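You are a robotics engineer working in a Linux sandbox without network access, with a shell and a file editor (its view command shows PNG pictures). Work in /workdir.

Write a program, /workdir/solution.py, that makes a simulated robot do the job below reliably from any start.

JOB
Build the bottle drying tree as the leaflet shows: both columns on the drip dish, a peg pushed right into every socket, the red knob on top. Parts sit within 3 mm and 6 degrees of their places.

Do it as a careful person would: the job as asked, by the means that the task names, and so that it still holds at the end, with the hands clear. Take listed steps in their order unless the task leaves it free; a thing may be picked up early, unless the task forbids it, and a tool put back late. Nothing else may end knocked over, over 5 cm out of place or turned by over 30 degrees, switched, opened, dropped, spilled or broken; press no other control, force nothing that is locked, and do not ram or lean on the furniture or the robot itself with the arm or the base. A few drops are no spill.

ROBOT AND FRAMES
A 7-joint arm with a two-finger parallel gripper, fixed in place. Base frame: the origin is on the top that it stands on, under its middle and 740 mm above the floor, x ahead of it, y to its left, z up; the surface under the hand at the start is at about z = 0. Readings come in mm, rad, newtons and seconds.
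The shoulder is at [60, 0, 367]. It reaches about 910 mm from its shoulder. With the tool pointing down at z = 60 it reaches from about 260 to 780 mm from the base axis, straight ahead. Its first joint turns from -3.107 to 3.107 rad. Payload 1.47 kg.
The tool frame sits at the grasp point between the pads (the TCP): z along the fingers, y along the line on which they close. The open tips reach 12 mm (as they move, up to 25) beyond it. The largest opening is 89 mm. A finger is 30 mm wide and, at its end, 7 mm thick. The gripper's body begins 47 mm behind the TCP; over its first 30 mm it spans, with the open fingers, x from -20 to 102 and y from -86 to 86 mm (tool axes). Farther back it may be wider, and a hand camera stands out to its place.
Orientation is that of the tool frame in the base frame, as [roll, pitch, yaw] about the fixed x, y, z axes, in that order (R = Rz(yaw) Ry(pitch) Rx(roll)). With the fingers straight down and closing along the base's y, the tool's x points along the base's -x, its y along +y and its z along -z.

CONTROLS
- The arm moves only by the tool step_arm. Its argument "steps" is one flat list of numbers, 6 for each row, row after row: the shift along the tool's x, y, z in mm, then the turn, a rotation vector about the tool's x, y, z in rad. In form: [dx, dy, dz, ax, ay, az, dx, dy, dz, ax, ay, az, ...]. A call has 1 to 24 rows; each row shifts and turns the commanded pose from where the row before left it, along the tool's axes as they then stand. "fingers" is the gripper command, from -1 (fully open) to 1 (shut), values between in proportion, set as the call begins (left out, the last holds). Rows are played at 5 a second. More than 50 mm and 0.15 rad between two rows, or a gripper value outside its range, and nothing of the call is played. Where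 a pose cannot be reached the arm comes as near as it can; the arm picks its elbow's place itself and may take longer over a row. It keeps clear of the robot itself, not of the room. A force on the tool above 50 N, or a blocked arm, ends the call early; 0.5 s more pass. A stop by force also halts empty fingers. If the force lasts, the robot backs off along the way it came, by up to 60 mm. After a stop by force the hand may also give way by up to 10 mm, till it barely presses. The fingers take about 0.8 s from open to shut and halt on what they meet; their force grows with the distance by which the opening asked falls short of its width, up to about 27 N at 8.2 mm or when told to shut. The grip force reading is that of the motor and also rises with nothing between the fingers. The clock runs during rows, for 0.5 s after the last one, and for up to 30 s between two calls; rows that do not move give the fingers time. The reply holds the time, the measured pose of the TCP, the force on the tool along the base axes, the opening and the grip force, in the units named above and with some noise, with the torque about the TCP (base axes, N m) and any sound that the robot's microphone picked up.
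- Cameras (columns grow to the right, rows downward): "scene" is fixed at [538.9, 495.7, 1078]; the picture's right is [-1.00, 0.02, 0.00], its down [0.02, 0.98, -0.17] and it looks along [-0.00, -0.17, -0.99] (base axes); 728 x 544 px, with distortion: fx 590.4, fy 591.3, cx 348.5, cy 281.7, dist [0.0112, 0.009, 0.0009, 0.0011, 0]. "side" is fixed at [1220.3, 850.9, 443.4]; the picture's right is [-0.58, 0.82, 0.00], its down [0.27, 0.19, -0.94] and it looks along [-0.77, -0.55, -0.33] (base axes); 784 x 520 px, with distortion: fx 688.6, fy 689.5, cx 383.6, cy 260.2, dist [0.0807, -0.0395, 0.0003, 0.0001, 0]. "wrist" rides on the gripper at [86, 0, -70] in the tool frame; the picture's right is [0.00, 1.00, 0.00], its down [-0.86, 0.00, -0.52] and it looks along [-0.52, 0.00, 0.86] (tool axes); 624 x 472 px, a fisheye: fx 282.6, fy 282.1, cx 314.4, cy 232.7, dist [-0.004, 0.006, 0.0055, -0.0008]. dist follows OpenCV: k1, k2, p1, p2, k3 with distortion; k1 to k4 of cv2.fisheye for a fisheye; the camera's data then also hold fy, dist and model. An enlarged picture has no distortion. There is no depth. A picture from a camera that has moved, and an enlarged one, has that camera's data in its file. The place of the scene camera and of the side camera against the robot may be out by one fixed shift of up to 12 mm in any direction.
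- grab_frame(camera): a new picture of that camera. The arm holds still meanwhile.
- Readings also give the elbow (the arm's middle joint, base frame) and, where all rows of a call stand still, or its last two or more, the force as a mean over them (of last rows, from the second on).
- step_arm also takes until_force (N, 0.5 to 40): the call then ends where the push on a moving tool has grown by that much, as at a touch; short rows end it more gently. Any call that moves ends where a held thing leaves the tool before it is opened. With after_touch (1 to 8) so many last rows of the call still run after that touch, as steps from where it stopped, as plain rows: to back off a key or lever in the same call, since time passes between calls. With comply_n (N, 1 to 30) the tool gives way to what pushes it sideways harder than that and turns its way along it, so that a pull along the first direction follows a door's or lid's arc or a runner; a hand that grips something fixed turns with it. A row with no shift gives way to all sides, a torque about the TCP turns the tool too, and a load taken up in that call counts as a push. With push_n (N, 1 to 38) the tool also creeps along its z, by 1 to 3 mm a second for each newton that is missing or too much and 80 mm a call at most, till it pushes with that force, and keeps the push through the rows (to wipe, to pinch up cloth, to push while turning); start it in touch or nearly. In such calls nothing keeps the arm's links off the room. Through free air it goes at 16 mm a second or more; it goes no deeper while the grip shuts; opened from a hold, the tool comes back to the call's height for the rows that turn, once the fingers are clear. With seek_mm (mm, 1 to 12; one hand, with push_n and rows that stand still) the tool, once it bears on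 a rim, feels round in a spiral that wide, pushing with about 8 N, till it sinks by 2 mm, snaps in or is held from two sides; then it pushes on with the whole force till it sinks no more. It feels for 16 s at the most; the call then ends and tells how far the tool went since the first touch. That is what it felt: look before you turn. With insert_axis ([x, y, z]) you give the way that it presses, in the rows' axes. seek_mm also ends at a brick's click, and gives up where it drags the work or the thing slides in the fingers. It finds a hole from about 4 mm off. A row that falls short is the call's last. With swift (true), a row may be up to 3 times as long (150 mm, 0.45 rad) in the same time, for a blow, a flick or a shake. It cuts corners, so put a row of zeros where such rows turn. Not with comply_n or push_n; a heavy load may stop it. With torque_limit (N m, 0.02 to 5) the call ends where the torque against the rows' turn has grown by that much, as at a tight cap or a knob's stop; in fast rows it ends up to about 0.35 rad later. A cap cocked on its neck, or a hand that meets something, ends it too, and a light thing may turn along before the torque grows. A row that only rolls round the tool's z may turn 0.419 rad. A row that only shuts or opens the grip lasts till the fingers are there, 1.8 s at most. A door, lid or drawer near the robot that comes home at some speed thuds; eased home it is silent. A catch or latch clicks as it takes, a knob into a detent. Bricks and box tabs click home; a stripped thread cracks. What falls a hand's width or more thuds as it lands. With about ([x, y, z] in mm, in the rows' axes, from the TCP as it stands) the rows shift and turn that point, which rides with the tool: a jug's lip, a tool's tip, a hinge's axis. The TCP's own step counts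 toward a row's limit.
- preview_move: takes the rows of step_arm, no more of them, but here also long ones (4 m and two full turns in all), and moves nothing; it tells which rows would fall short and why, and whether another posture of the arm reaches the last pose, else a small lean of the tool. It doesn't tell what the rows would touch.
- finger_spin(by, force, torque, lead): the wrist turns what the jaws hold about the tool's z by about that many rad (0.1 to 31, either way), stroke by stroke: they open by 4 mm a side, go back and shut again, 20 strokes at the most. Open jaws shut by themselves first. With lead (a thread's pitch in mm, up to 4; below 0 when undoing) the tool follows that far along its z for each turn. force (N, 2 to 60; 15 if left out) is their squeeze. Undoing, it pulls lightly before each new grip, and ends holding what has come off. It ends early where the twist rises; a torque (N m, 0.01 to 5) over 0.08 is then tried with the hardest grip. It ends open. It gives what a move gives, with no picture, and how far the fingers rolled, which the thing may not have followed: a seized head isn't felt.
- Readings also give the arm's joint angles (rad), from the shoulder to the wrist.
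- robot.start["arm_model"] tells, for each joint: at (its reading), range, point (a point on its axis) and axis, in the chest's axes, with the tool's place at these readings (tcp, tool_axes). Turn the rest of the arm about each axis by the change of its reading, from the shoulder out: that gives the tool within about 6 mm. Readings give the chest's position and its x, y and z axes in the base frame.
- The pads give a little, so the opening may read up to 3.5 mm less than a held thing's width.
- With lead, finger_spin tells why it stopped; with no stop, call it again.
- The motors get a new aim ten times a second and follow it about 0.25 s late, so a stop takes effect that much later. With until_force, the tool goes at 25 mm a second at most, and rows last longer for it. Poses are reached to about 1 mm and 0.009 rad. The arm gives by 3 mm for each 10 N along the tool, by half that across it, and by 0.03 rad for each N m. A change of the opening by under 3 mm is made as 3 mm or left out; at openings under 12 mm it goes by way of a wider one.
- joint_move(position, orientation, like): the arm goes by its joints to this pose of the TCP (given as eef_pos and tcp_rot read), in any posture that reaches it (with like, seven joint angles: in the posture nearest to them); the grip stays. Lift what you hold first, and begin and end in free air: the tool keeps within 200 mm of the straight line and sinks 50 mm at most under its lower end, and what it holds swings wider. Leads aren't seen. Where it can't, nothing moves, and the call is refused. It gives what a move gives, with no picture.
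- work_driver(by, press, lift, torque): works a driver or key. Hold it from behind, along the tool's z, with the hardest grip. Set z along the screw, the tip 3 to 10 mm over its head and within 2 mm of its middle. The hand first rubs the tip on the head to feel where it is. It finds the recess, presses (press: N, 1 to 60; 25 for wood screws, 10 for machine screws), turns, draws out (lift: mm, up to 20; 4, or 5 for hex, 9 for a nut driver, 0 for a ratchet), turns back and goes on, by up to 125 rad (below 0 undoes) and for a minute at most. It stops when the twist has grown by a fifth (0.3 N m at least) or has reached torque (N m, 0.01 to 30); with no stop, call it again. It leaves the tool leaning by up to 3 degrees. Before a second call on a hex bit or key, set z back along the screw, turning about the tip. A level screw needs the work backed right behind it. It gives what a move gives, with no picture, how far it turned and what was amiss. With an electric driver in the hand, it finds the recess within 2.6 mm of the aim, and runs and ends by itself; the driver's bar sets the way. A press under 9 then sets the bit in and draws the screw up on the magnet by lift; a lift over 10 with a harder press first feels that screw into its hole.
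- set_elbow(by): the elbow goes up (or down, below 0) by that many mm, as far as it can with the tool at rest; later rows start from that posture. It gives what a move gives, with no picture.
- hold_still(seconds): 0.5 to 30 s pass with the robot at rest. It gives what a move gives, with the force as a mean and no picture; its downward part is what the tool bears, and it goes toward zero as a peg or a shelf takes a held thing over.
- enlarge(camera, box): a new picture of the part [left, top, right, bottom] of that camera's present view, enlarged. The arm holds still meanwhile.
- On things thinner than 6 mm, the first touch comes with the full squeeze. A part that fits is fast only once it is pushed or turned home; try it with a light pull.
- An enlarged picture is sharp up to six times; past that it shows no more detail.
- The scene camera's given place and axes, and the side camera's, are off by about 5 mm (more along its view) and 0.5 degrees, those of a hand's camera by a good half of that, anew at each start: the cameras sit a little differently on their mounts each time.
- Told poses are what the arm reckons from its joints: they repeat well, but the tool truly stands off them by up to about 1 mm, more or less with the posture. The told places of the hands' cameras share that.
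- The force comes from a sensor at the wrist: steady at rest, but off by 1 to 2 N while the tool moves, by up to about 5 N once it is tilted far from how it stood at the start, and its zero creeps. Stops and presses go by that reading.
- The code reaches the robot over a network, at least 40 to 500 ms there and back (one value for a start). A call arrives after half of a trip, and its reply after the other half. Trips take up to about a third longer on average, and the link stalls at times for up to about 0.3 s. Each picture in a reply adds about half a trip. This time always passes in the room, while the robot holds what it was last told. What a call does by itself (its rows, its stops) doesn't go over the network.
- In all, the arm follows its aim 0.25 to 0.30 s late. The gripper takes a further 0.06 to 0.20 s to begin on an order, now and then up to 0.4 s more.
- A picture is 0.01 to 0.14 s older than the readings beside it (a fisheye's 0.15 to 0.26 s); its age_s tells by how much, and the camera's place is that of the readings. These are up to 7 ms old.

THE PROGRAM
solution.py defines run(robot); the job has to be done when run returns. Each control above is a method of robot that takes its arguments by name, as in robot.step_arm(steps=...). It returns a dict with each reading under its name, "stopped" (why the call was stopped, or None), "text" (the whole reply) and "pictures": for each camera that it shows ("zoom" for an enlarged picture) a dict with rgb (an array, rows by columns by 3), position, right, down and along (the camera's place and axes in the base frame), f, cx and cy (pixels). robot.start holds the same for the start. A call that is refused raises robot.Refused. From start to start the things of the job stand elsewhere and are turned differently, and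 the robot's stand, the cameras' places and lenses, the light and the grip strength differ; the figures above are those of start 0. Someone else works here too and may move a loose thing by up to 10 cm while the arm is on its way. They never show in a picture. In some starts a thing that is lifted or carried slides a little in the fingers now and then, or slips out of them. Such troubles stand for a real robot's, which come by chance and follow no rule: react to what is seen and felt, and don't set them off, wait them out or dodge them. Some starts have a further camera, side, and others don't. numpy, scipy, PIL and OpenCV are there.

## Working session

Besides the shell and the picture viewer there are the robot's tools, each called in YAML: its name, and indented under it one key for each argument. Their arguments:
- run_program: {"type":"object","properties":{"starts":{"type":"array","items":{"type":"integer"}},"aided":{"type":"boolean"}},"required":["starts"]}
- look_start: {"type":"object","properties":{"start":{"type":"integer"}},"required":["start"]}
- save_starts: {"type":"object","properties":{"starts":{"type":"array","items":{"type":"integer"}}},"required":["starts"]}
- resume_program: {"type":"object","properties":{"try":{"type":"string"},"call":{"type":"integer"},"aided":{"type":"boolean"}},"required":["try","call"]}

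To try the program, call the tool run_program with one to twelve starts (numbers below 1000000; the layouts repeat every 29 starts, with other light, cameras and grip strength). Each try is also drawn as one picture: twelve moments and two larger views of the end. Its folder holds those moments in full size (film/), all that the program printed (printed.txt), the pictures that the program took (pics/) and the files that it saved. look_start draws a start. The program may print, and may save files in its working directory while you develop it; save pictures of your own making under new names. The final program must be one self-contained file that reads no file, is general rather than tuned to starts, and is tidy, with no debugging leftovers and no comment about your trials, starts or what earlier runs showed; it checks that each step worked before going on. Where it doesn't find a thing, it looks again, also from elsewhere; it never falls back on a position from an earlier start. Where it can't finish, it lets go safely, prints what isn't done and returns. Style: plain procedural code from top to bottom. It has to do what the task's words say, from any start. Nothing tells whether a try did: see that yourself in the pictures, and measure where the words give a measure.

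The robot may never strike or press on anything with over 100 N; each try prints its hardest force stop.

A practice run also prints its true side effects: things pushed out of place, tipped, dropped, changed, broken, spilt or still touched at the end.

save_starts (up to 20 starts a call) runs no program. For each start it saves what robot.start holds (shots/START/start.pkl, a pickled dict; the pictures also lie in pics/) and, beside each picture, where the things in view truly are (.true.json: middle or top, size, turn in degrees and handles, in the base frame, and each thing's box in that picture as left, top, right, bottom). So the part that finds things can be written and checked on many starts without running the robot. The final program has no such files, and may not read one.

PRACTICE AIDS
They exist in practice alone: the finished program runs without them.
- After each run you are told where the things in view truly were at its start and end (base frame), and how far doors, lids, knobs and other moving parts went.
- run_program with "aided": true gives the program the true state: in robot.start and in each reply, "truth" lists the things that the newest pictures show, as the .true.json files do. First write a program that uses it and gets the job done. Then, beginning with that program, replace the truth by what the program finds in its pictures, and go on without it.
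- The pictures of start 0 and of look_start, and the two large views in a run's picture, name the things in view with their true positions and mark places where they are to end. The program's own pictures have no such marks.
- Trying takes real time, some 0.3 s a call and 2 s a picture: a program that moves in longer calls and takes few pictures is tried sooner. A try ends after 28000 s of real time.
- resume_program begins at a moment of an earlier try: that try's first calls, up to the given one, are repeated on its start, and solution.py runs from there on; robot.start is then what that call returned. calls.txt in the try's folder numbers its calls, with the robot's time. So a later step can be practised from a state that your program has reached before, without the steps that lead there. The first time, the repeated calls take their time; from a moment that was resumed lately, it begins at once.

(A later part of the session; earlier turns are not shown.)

run_program:
  starts: [42,43,44,45,46,47,48,49,50,51,52,53]

```text
start 42: the program ran to its end; ended at 400 s after 263 calls; force stops 0; side effects: none; picture: runs/025_start42/film.png
truly, at the start (base frame, mm): drip dish middle [471.0, 232.0, 45.0], turned -4.0 degrees; green column middle [203.0, 176.0, 70.0], turned -14.0 degrees; white peg middle [301.0, 163.0, 62.0], turned -4.0 degrees; white peg middle [304.0, 209.0, 62.0], turned -4.0 degrees; white peg middle [307.0, 255.0, 62.0], turned -4.0 degrees; white peg middle [311.0, 301.0, 62.0], turned -4.0 degrees; green column middle [748.0, 132.0, 70.0], turned -28.0 degrees; white peg middle [631.0, 141.0, 62.0], turned -4.0 degrees; white peg middle [634.0, 187.0, 62.0], turned -4.0 degrees; white peg middle [637.0, 233.0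, 62.0], turned -4.0 degrees; white peg middle [640.0, 278.0, 62.0], turned -4.0 degrees; red top knob middle [706.0, 277.0, 43.0], turned -109.0 degrees; tree board middle [475.0, 287.0, 17.0], turned -4.0 degrees
truly, at the end (base frame, mm): drip dish middle [471.0, 232.0, 45.0], turned -4.0 degrees; green column middle [471.0, 232.0, 110.0], turned -4.0 degrees; white peg middle [475.0, 289.0, 120.0], turned 5.0 degrees; white peg middle [414.0, 236.0, 120.0], turned 59.0 degrees; white peg middle [467.0, 175.0, 121.0], turned -97.0 degrees; white peg middle [529.0, 228.0, 120.0], turned -67.0 degrees; green column middle [471.0, 232.0, 200.0], turned -49.0 degrees; white peg middle [514.0, 269.0, 211.0], turned -9.0 degrees; white peg middle [433.0, 275.0, 210.0], turned 50.0 degrees; white peg middle [427.0, 194.0, 210.0], turned 82.0 degrees; white peg middle [509.0, 189.0, 211.0], turned -51.0 degrees; red top knob middle [471.0, 232.0, 263.0], turned 176.0 degrees
The tree is built.

start 43: the program ran to its end; ended at 417 s after 276 calls; force stops 0; side effects: none; picture: runs/025_start43/film.png
truly, at the start (base frame, mm): drip dish middle [587.0, 127.0, 45.0], turned 179.0 degrees; green column middle [870.0, 214.0, 70.0], turned 137.0 degrees; white peg middle [754.0, 203.0, 62.0], turned 179.0 degrees; white peg middle [752.0, 157.0, 62.0], turned 179.0 degrees; white peg middle [751.0, 111.0, 62.0], turned 179.0 degrees; white peg middle [750.0, 65.0, 62.0], turned 179.0 degrees; green column middle [318.0, 233.0, 70.0], turned 96.0 degrees; white peg middle [424.0, 211.0, 62.0], turned 179.0 degrees; white peg middle [423.0, 165.0, 62.0], turned 179.0 degrees; white peg middle [421.0, 119.0, 62.0], turned 179.0 degrees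; white peg middle [420.0, 73.0, 62.0], turned 179.0 degrees; red top knob middle [357.0, 17.0, 43.0], turned -108.0 degrees; tree board middle [585.0, 72.0, 17.0], turned 179.0 degrees; leaflet middle [517.0, -231.0, 133.0], turned -179.0 degrees
truly, at the end (base frame, mm): drip dish middle [587.0, 127.0, 45.0], turned 179.0 degrees; green column middle [587.0, 127.0, 200.0], turned -136.0 degrees; white peg middle [628.0, 166.0, 211.0], turned -113.0 degrees; white peg middle [627.0, 85.0, 210.0], turned -163.0 degrees; white peg middle [545.0, 87.0, 211.0], turned 129.0 degrees; white peg middle [547.0, 168.0, 211.0], turned -135.0 degrees; green column middle [587.0, 127.0, 110.0], turned 89.0 degrees; white peg middle [585.0, 70.0, 121.0], turned 87.0 degrees; white peg middle [529.0, 128.0, 120.0], turned 116.0 degrees; white peg middle [588.0, 185.0, 120.0], turned -173.0 degrees; white peg middle [644.0, 126.0, 120.0], turned 137.0 degrees; red top knob middle [587.0, 127.0, 263.0], turned -91.0 degrees; leaflet middle [517.0, -231.0, 133.0], turned -179.0 degrees
The tree is built.

start 44: the program ran to its end; ended at 437 s after 273 calls; force stops 0; side effects: none; picture: runs/025_start44/film.png
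truly, at the start (base frame, mm): drip dish middle [512.0, 312.0, 45.0], turned -178.0 degrees; green column middle [761.0, 396.0, 70.0], turned -11.0 degrees; white peg middle [673.0, 399.0, 62.0], turned -178.0 degrees; white peg middle [675.0, 353.0, 62.0], turned -178.0 degrees; white peg middle [677.0, 307.0, 62.0], turned -178.0 degrees; white peg middle [679.0, 261.0, 62.0], turned -178.0 degrees; green column middle [218.0, 547.0, 29.0], turned 43.0 degrees; white peg middle [344.0, 386.0, 62.0], turned -178.0 degrees; white peg middle [345.0, 340.0, 62.0], turned -178.0 degrees; white peg middle [347.0, 294.0, 62.0], turned -178.0 degrees; white peg middle [349.0, 248.0, 62.0], turned -178.0 degrees; red top knob middle [214.0, 263.0, 43.0], turned 164.0 degrees; tree board middle [514.0, 257.0, 17.0], turned -178.0 degrees; leaflet middle [518.0, -59.0, 133.0], turned 178.0 degrees
truly, at the end (base frame, mm): drip dish middle [512.0, 312.0, 45.0], turned -178.0 degrees; green column middle [511.0, 313.0, 200.0], turned -42.0 degrees; white peg middle [554.0, 274.0, 210.0], turned 96.0 degrees; white peg middle [473.0, 270.0, 211.0], turned 137.0 degrees; white peg middle [469.0, 352.0, 211.0], turned -126.0 degrees; white peg middle [550.0, 355.0, 210.0], turned 129.0 degrees; green column middle [512.0, 312.0, 110.0], turned -177.0 degrees; white peg middle [514.0, 255.0, 120.0], turned 78.0 degrees; white peg middle [454.0, 310.0, 120.0], turned 168.0 degrees; white peg middle [509.0, 370.0, 120.0], turned 134.0 degrees; white peg middle [569.0, 315.0, 120.0], turned -96.0 degrees; red top knob middle [512.0, 313.0, 263.0], turned 93.0 degrees; leaflet middle [518.0, -59.0, 133.0], turned 178.0 degrees; cheese mill lid middle [200.0, -296.0, 383.0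], turned to -0.0 degrees (shut 0.0, open 100.0)
truly, parts that move: cheese mill lid turns from 0 (shut) to 100 (open) degrees: -0 at the start, -0 to -0 on the way, -0 at the end
The tree is built.

start 45: the program ran to its end; ended at 469 s after 264 calls; force stops 0; side effects: none; picture: runs/025_start45/film.png
truly, at the start (base frame, mm): drip dish middle [479.0, 261.0, 45.0], turned -180.0 degrees; green column middle [740.0, 374.0, 70.0], turned -153.0 degrees; white peg middle [644.0, 341.0, 62.0], turned -180.0 degrees; white peg middle [644.0, 295.0, 62.0], turned -180.0 degrees; white peg middle [645.0, 249.0, 62.0], turned -180.0 degrees; white peg middle [645.0, 203.0, 62.0], turned -180.0 degrees; green column middle [158.0, 501.0, 29.0], turned -157.0 degrees; white peg middle [314.0, 340.0, 62.0], turned -180.0 degrees; white peg middle [314.0, 294.0, 62.0], turned -180.0 degrees; white peg middle [315.0, 248.0, 62.0], turned -180.0 degrees; white peg middle [315.0, 202.0, 62.0], turned -180.0 degrees; red top knob middle [220.0, 172.0, 43.0], turned 26.0 degrees; tree board middle [480.0, 206.0, 17.0], turned -180.0 degrees; leaflet middle [573.0, -97.0, 133.0], turned 177.0 degrees
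truly, at the end (base frame, mm): drip dish middle [479.0, 261.0, 45.0], turned -180.0 degrees; green column middle [480.0, 261.0, 200.0], turned -134.0 degrees; white peg middle [520.0, 221.0, 211.0], turned 134.0 degrees; white peg middle [439.0, 220.0, 211.0], turned -80.0 degrees; white peg middle [438.0, 301.0, 210.0], turned -126.0 degrees; white peg middle [520.0, 302.0, 210.0], turned 144.0 degrees; green column middle [480.0, 261.0, 110.0], turned -90.0 degrees; white peg middle [479.0, 318.0, 121.0], turned -179.0 degrees; white peg middle [537.0, 261.0, 120.0], turned 99.0 degrees; white peg middle [480.0, 203.0, 120.0], turned 76.0 degrees; white peg middle [422.0, 260.0, 120.0], turned -116.0 degrees; red top knob middle [480.0, 261.0, 263.0], turned 91.0 degrees
Trouble: the knob is not where it was.
The tree is built.

start 46: the program ran to its end; ended at 395 s after 268 calls; force stops 0; side effects: none; picture: runs/025_start46/film.png
truly, at the start (base frame, mm): drip dish middle [509.0, 262.0, 45.0], turned 180.0 degrees; green column middle [847.0, 356.0, 70.0], turned 136.0 degrees; white peg middle [674.0, 341.0, 62.0], turned 180.0 degrees; white peg middle [674.0, 295.0, 62.0], turned 180.0 degrees; white peg middle [674.0, 249.0, 62.0], turned 180.0 degrees; white peg middle [674.0, 203.0, 62.0], turned 180.0 degrees; green column middle [241.0, 358.0, 70.0], turned -69.0 degrees; white peg middle [344.0, 343.0, 62.0], turned 180.0 degrees; white peg middle [344.0, 297.0, 62.0], turned 180.0 degrees; white peg middle [344.0, 251.0, 62.0], turned 180.0 degrees; white peg middle [344.0, 205.0, 62.0], turned 180.0 degrees; red top knob middle [268.0, 184.0, 43.0], turned 71.0 degrees; tree board middle [509.0, 207.0, 17.0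], turned 180.0 degrees; leaflet middle [580.0, -106.0, 133.0], turned -180.0 degrees
truly, at the end (base frame, mm): drip dish middle [509.0, 262.0, 45.0], turned 180.0 degrees; green column middle [509.0, 262.0, 200.0], turned -135.0 degrees; white peg middle [549.0, 303.0, 211.0], turned -119.0 degrees; white peg middle [550.0, 222.0, 210.0], turned 150.0 degrees; white peg middle [468.0, 221.0, 210.0], turned 109.0 degrees; white peg middle [468.0, 302.0, 210.0], turned -126.0 degrees; green column middle [509.0, 262.0, 110.0], turned -90.0 degrees; white peg middle [509.0, 204.0, 120.0], turned 76.0 degrees; white peg middle [451.0, 262.0, 120.0], turned -117.0 degrees; white peg middle [509.0, 320.0, 120.0], turned 132.0 degrees; white peg middle [566.0, 262.0, 121.0], turned 91.0 degrees; red top knob middle [509.0, 262.0, 263.0], turned 90.0 degrees
The tree is built.

start 47: the program ran to its end; ended at 412 s after 261 calls; force stops 0; side effects: none; picture: runs/025_start47/film.png
truly, at the start (base frame, mm): drip dish middle [552.0, 229.0, 45.0], turned 179.0 degrees; green column middle [836.0, 330.0, 70.0], turned -80.0 degrees; white peg middle [718.0, 306.0, 62.0], turned 179.0 degrees; white peg middle [718.0, 260.0, 62.0], turned 179.0 degrees; white peg middle [717.0, 214.0, 62.0], turned 179.0 degrees; white peg middle [716.0, 168.0, 62.0], turned 179.0 degrees; green column middle [292.0, 375.0, 58.0], turned -48.0 degrees; white peg middle [388.0, 312.0, 62.0], turned 179.0 degrees; white peg middle [388.0, 266.0, 62.0], turned 179.0 degrees; white peg middle [387.0, 220.0, 62.0], turned 179.0 degrees; white peg middle [386.0, 174.0, 62.0], turned 179.0 degrees; red top knob middle [301.0, 188.0, 43.0], turned 146.0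 degrees; tree board middle [551.0, 174.0, 17.0], turned 179.0 degrees
truly, at the end (base frame, mm): drip dish middle [552.0, 229.0, 45.0], turned 179.0 degrees; green column middle [552.0, 229.0, 200.0], turned -136.0 degrees; white peg middle [511.0, 189.0, 211.0], turned -10.0 degrees; white peg middle [512.0, 271.0, 210.0], turned -144.0 degrees; white peg middle [593.0, 270.0, 210.0], turned 143.0 degrees; white peg middle [592.0, 188.0, 210.0], turned 149.0 degrees; green column middle [552.0, 229.0, 110.0], turned -91.0 degrees; white peg middle [551.0, 171.0, 120.0], turned 75.0 degrees; white peg middle [494.0, 230.0, 121.0], turned 96.0 degrees; white peg middle [552.0, 287.0, 120.0], turned 131.0 degrees; white peg middle [609.0, 229.0, 120.0], turned 81.0 degrees; red top knob middle [552.0, 229.0, 263.0], turned 90.0 degrees; leaflet middle [471.0, -136.0, 133.0], turned -176.0 degrees
The tree is built.

start 48: the program ran to its end; ended at 414 s after 277 calls; force stops 0; side effects: none; picture: runs/025_start48/film.png
truly, at the start (base frame, mm): drip dish middle [515.0, 172.0, 45.0], turned -176.0 degrees; green column middle [782.0, 280.0, 70.0], turned -20.0 degrees; white peg middle [675.0, 262.0, 62.0], turned -176.0 degrees; white peg middle [678.0, 216.0, 62.0], turned -176.0 degrees; white peg middle [681.0, 170.0, 62.0], turned -176.0 degrees; white peg middle [684.0, 124.0, 62.0], turned -176.0 degrees; green column middle [242.0, 215.0, 70.0], turned -176.0 degrees; white peg middle [346.0, 242.0, 62.0], turned -176.0 degrees; white peg middle [349.0, 196.0, 62.0], turned -176.0 degrees; white peg middle [351.0, 150.0, 62.0], turned -176.0 degrees; white peg middle [354.0, 104.0, 62.0], turned -176.0 degrees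; red top knob middle [258.0, 80.0, 43.0], turned 132.0 degrees; tree board middle [519.0, 117.0, 17.0], turned -176.0 degrees
truly, at the end (base frame, mm): drip dish middle [515.0, 172.0, 45.0], turned -176.0 degrees; green column middle [515.0, 172.0, 200.0], turned -41.0 degrees; white peg middle [558.0, 135.0, 211.0], turned 136.0 degrees; white peg middle [477.0, 129.0, 211.0], turned 102.0 degrees; white peg middle [472.0, 211.0, 210.0], turned -123.0 degrees; white peg middle [553.0, 216.0, 210.0], turned 166.0 degrees; green column middle [515.0, 172.0, 110.0], turned -176.0 degrees; white peg middle [519.0, 115.0, 121.0], turned 91.0 degrees; white peg middle [458.0, 169.0, 120.0], turned 121.0 degrees; white peg middle [512.0, 230.0, 121.0], turned -168.0 degrees; white peg middle [573.0, 175.0, 121.0], turned 102.0 degrees; red top knob middle [515.0, 173.0, 263.0], turned -177.0 degrees
The tree is built.

start 49: the program ran to its end; ended at 437 s after 267 calls; force stops 0; side effects: none; picture: runs/025_start49/film.png
truly, at the start (base frame, mm): drip dish middle [540.0, 262.0, 45.0], turned 179.0 degrees; green column middle [755.0, 423.0, 58.0], turned 31.0 degrees; white peg middle [707.0, 339.0, 62.0], turned 179.0 degrees; white peg middle [706.0, 293.0, 62.0], turned 179.0 degrees; white peg middle [705.0, 247.0, 62.0], turned 179.0 degrees; white peg middle [704.0, 201.0, 62.0], turned 179.0 degrees; green column middle [287.0, 341.0, 70.0], turned -164.0 degrees; white peg middle [377.0, 346.0, 62.0], turned 179.0 degrees; white peg middle [376.0, 300.0, 62.0], turned 179.0 degrees; white peg middle [375.0, 254.0, 62.0], turned 179.0 degrees; white peg middle [374.0, 208.0, 62.0], turned 179.0 degrees; red top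 knob middle [277.0, 159.0, 43.0], turned 47.0 degrees; tree board middle [539.0, 207.0, 17.0], turned 179.0 degrees; leaflet middle [518.0, -107.0, 133.0], turned 178.0 degrees
truly, at the end (base frame, mm): drip dish middle [540.0, 262.0, 45.0], turned 179.0 degrees; green column middle [541.0, 263.0, 200.0], turned 44.0 degrees; white peg middle [581.0, 221.0, 210.0], turned 93.0 degrees; white peg middle [499.0, 223.0, 211.0], turned -14.0 degrees; white peg middle [501.0, 304.0, 211.0], turned -135.0 degrees; white peg middle [582.0, 303.0, 211.0], turned 137.0 degrees; green column middle [541.0, 263.0, 110.0], turned 179.0 degrees; white peg middle [539.0, 205.0, 120.0], turned 74.0 degrees; white peg middle [483.0, 264.0, 120.0], turned 164.0 degrees; white peg middle [542.0, 320.0, 121.0], turned 131.0 degrees; white peg middle [598.0, 261.0, 120.0], turned 80.0 degrees; red top knob middle [541.0, 263.0, 263.0], turned 89.0 degrees; leaflet middle [518.0, -107.0, 133.0], turned 178.0 degrees
The tree is built.

start 50: the program ran to its end; ended at 471 s after 271 calls; force stops 0; side effects: none; picture: runs/025_start50/film.png
truly, at the start (base frame, mm): drip dish middle [425.0, 319.0, 45.0], turned -180.0 degrees; green column middle [688.0, 474.0, 58.0], turned -159.0 degrees; white peg middle [590.0, 399.0, 62.0], turned -180.0 degrees; white peg middle [590.0, 353.0, 62.0], turned -180.0 degrees; white peg middle [590.0, 307.0, 62.0], turned -180.0 degrees; white peg middle [590.0, 261.0, 62.0], turned -180.0 degrees; green column middle [171.0, 392.0, 70.0], turned 35.0 degrees; white peg middle [260.0, 399.0, 62.0], turned -180.0 degrees; white peg middle [260.0, 353.0, 62.0], turned -180.0 degrees; white peg middle [260.0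, 307.0, 62.0], turned -180.0 degrees; white peg middle [260.0, 261.0, 62.0], turned -180.0 degrees; red top knob middle [169.0, 207.0, 43.0], turned -106.0 degrees; tree board middle [425.0, 264.0, 17.0], turned -180.0 degrees
truly, at the end (base frame, mm): drip dish middle [425.0, 319.0, 45.0], turned -180.0 degrees; green column middle [424.0, 320.0, 200.0], turned -136.0 degrees; white peg middle [464.0, 278.0, 211.0], turned 135.0 degrees; white peg middle [383.0, 280.0, 210.0], turned -95.0 degrees; white peg middle [384.0, 361.0, 210.0], turned -127.0 degrees; white peg middle [466.0, 360.0, 210.0], turned -177.0 degrees; green column middle [425.0, 320.0, 110.0], turned -1.0 degrees; white peg middle [424.0, 262.0, 120.0], turned 74.0 degrees; white peg middle [367.0, 321.0, 120.0], turned -118.0 degrees; white peg middle [426.0, 377.0, 121.0], turned 138.0 degrees; white peg middle [482.0, 318.0, 120.0], turned 80.0 degrees; red top knob middle [424.0, 319.0, 263.0], turned -90.0 degrees
Trouble: the column is not where it was.
The tree is built.

start 51: the program ran to its end; ended at 483 s after 304 calls; force stops 0; side effects: none; picture: runs/025_start51/film.png
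truly, at the start (base frame, mm): drip dish middle [431.0, 312.0, 45.0], turned 180.0 degrees; green column middle [725.0, 562.0, 29.0], turned -152.0 degrees; white peg middle [596.0, 392.0, 62.0], turned 180.0 degrees; white peg middle [596.0, 346.0, 62.0], turned 180.0 degrees; white peg middle [596.0, 300.0, 62.0], turned 180.0 degrees; white peg middle [596.0, 254.0, 62.0], turned 180.0 degrees; green column middle [182.0, 403.0, 70.0], turned -70.0 degrees; white peg middle [266.0, 393.0, 62.0], turned 180.0 degrees; white peg middle [266.0, 347.0, 62.0], turned 180.0 degrees; white peg middle [266.0, 301.0, 62.0], turned 180.0 degrees; white peg middle [266.0, 255.0, 62.0], turned 180.0 degrees; red top knob middle [182.0, 200.0, 43.0], turned -177.0 degrees; tree board middle [431.0, 257.0, 17.0], turned 180.0 degrees
truly, at the end (base frame, mm): drip dish middle [431.0, 312.0, 45.0], turned 180.0 degrees; green column middle [431.0, 312.0, 200.0], turned 135.0 degrees; white peg middle [471.0, 353.0, 210.0], turned 126.0 degrees; white peg middle [471.0, 271.0, 210.0], turned 120.0 degrees; white peg middle [390.0, 271.0, 210.0], turned -94.0 degrees; white peg middle [390.0, 353.0, 210.0], turned -127.0 degrees; green column middle [431.0, 312.0, 110.0], turned -90.0 degrees; white peg middle [430.0, 255.0, 121.0], turned 68.0 degrees; white peg middle [373.0, 313.0, 120.0], turned -117.0 degrees; white peg middle [431.0, 370.0, 121.0], turned 137.0 degrees; white peg middle [488.0, 312.0, 120.0], turned 81.0 degrees; red top knob middle [431.0, 312.0, 263.0], turned 180.0 degrees
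Trouble: the column is not where it was.
The tree is built.

start 52: the program ran to its end; ended at 424 s after 264 calls; force stops 0; side effects: none; picture: runs/025_start52/film.png
truly, at the start (base frame, mm): drip dish middle [441.0, 322.0, 45.0], turned -180.0 degrees; green column middle [691.0, 462.0, 58.0], turned 4.0 degrees; white peg middle [605.0, 403.0, 62.0], turned -180.0 degrees; white peg middle [606.0, 357.0, 62.0], turned -180.0 degrees; white peg middle [606.0, 311.0, 62.0], turned -180.0 degrees; white peg middle [606.0, 265.0, 62.0], turned -180.0 degrees; green column middle [242.0, 478.0, 58.0], turned -85.0 degrees; white peg middle [275.0, 401.0, 62.0], turned -180.0 degrees; white peg middle [276.0, 355.0, 62.0], turned -180.0 degrees; white peg middle [276.0, 309.0, 62.0], turned -180.0 degrees; white peg middle [276.0, 263.0, 62.0], turned -180.0 degrees; red top knob middle [206.0, 286.0, 43.0], turned -180.0 degrees; tree board middle [441.0, 267.0, 17.0], turned -180.0 degrees
truly, at the end (base frame, mm): drip dish middle [441.0, 322.0, 45.0], turned -180.0 degrees; green column middle [441.0, 323.0, 200.0], turned 46.0 degrees; white peg middle [482.0, 283.0, 211.0], turned 132.0 degrees; white peg middle [401.0, 282.0, 211.0], turned -78.0 degrees; white peg middle [399.0, 363.0, 210.0], turned -126.0 degrees; white peg middle [481.0, 364.0, 211.0], turned 137.0 degrees; green column middle [441.0, 323.0, 110.0], turned -89.0 degrees; white peg middle [442.0, 265.0, 120.0], turned 76.0 degrees; white peg middle [383.0, 322.0, 121.0], turned -118.0 degrees; white peg middle [440.0, 380.0, 121.0], turned 140.0 degrees; white peg middle [499.0, 323.0, 120.0], turned 82.0 degrees; red top knob middle [441.0,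 323.0, 263.0], turned -179.0 degrees
The tree is built.

start 53: the program ran to its end; ended at 392 s after 262 calls; force stops 0; side effects: none; picture: runs/025_start53/film.png
truly, at the start (base frame, mm): drip dish middle [479.0, 247.0, 45.0], turned 0.0 degrees; green column middle [219.0, 14.0, 29.0], turned -171.0 degrees; white peg middle [314.0, 168.0, 62.0], turned 0.0 degrees; white peg middle [314.0, 214.0, 62.0], turned 0.0 degrees; white peg middle [314.0, 260.0, 62.0], turned 0.0 degrees; white peg middle [314.0, 306.0, 62.0], turned 0.0 degrees; green column middle [745.0, 93.0, 58.0], turned 64.0 degrees; white peg middle [644.0, 166.0, 62.0], turned 0.0 degrees; white peg middle [644.0, 212.0, 62.0], turned 0.0 degrees; white peg middle [644.0, 258.0, 62.0], turned 0.0 degrees; white peg middle [644.0, 304.0, 62.0], turned 0.0 degrees; red top knob middle [743.0, 292.0, 43.0], turned -116.0 degrees
truly, at the end (base frame, mm): drip dish middle [479.0, 247.0, 45.0], turned 0.0 degrees; green column middle [479.0, 247.0, 110.0], turned 90.0 degrees; white peg middle [421.0, 247.0, 120.0], turned 63.0 degrees; white peg middle [479.0, 190.0, 120.0], turned -104.0 degrees; white peg middle [537.0, 247.0, 120.0], turned 63.0 degrees; white peg middle [479.0, 305.0, 121.0], turned 13.0 degrees; green column middle [479.0, 248.0, 200.0], turned 45.0 degrees; white peg middle [519.0, 289.0, 210.0], turned -36.0 degrees; white peg middle [438.0, 288.0, 210.0], turned 54.0 degrees; white peg middle [439.0, 207.0, 211.0], turned 99.0 degrees; white peg middle [520.0, 207.0, 210.0], turned -30.0 degrees; red top knob middle [479.0, 248.0, 263.0], turned -89.0 degrees
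The tree is built.
```

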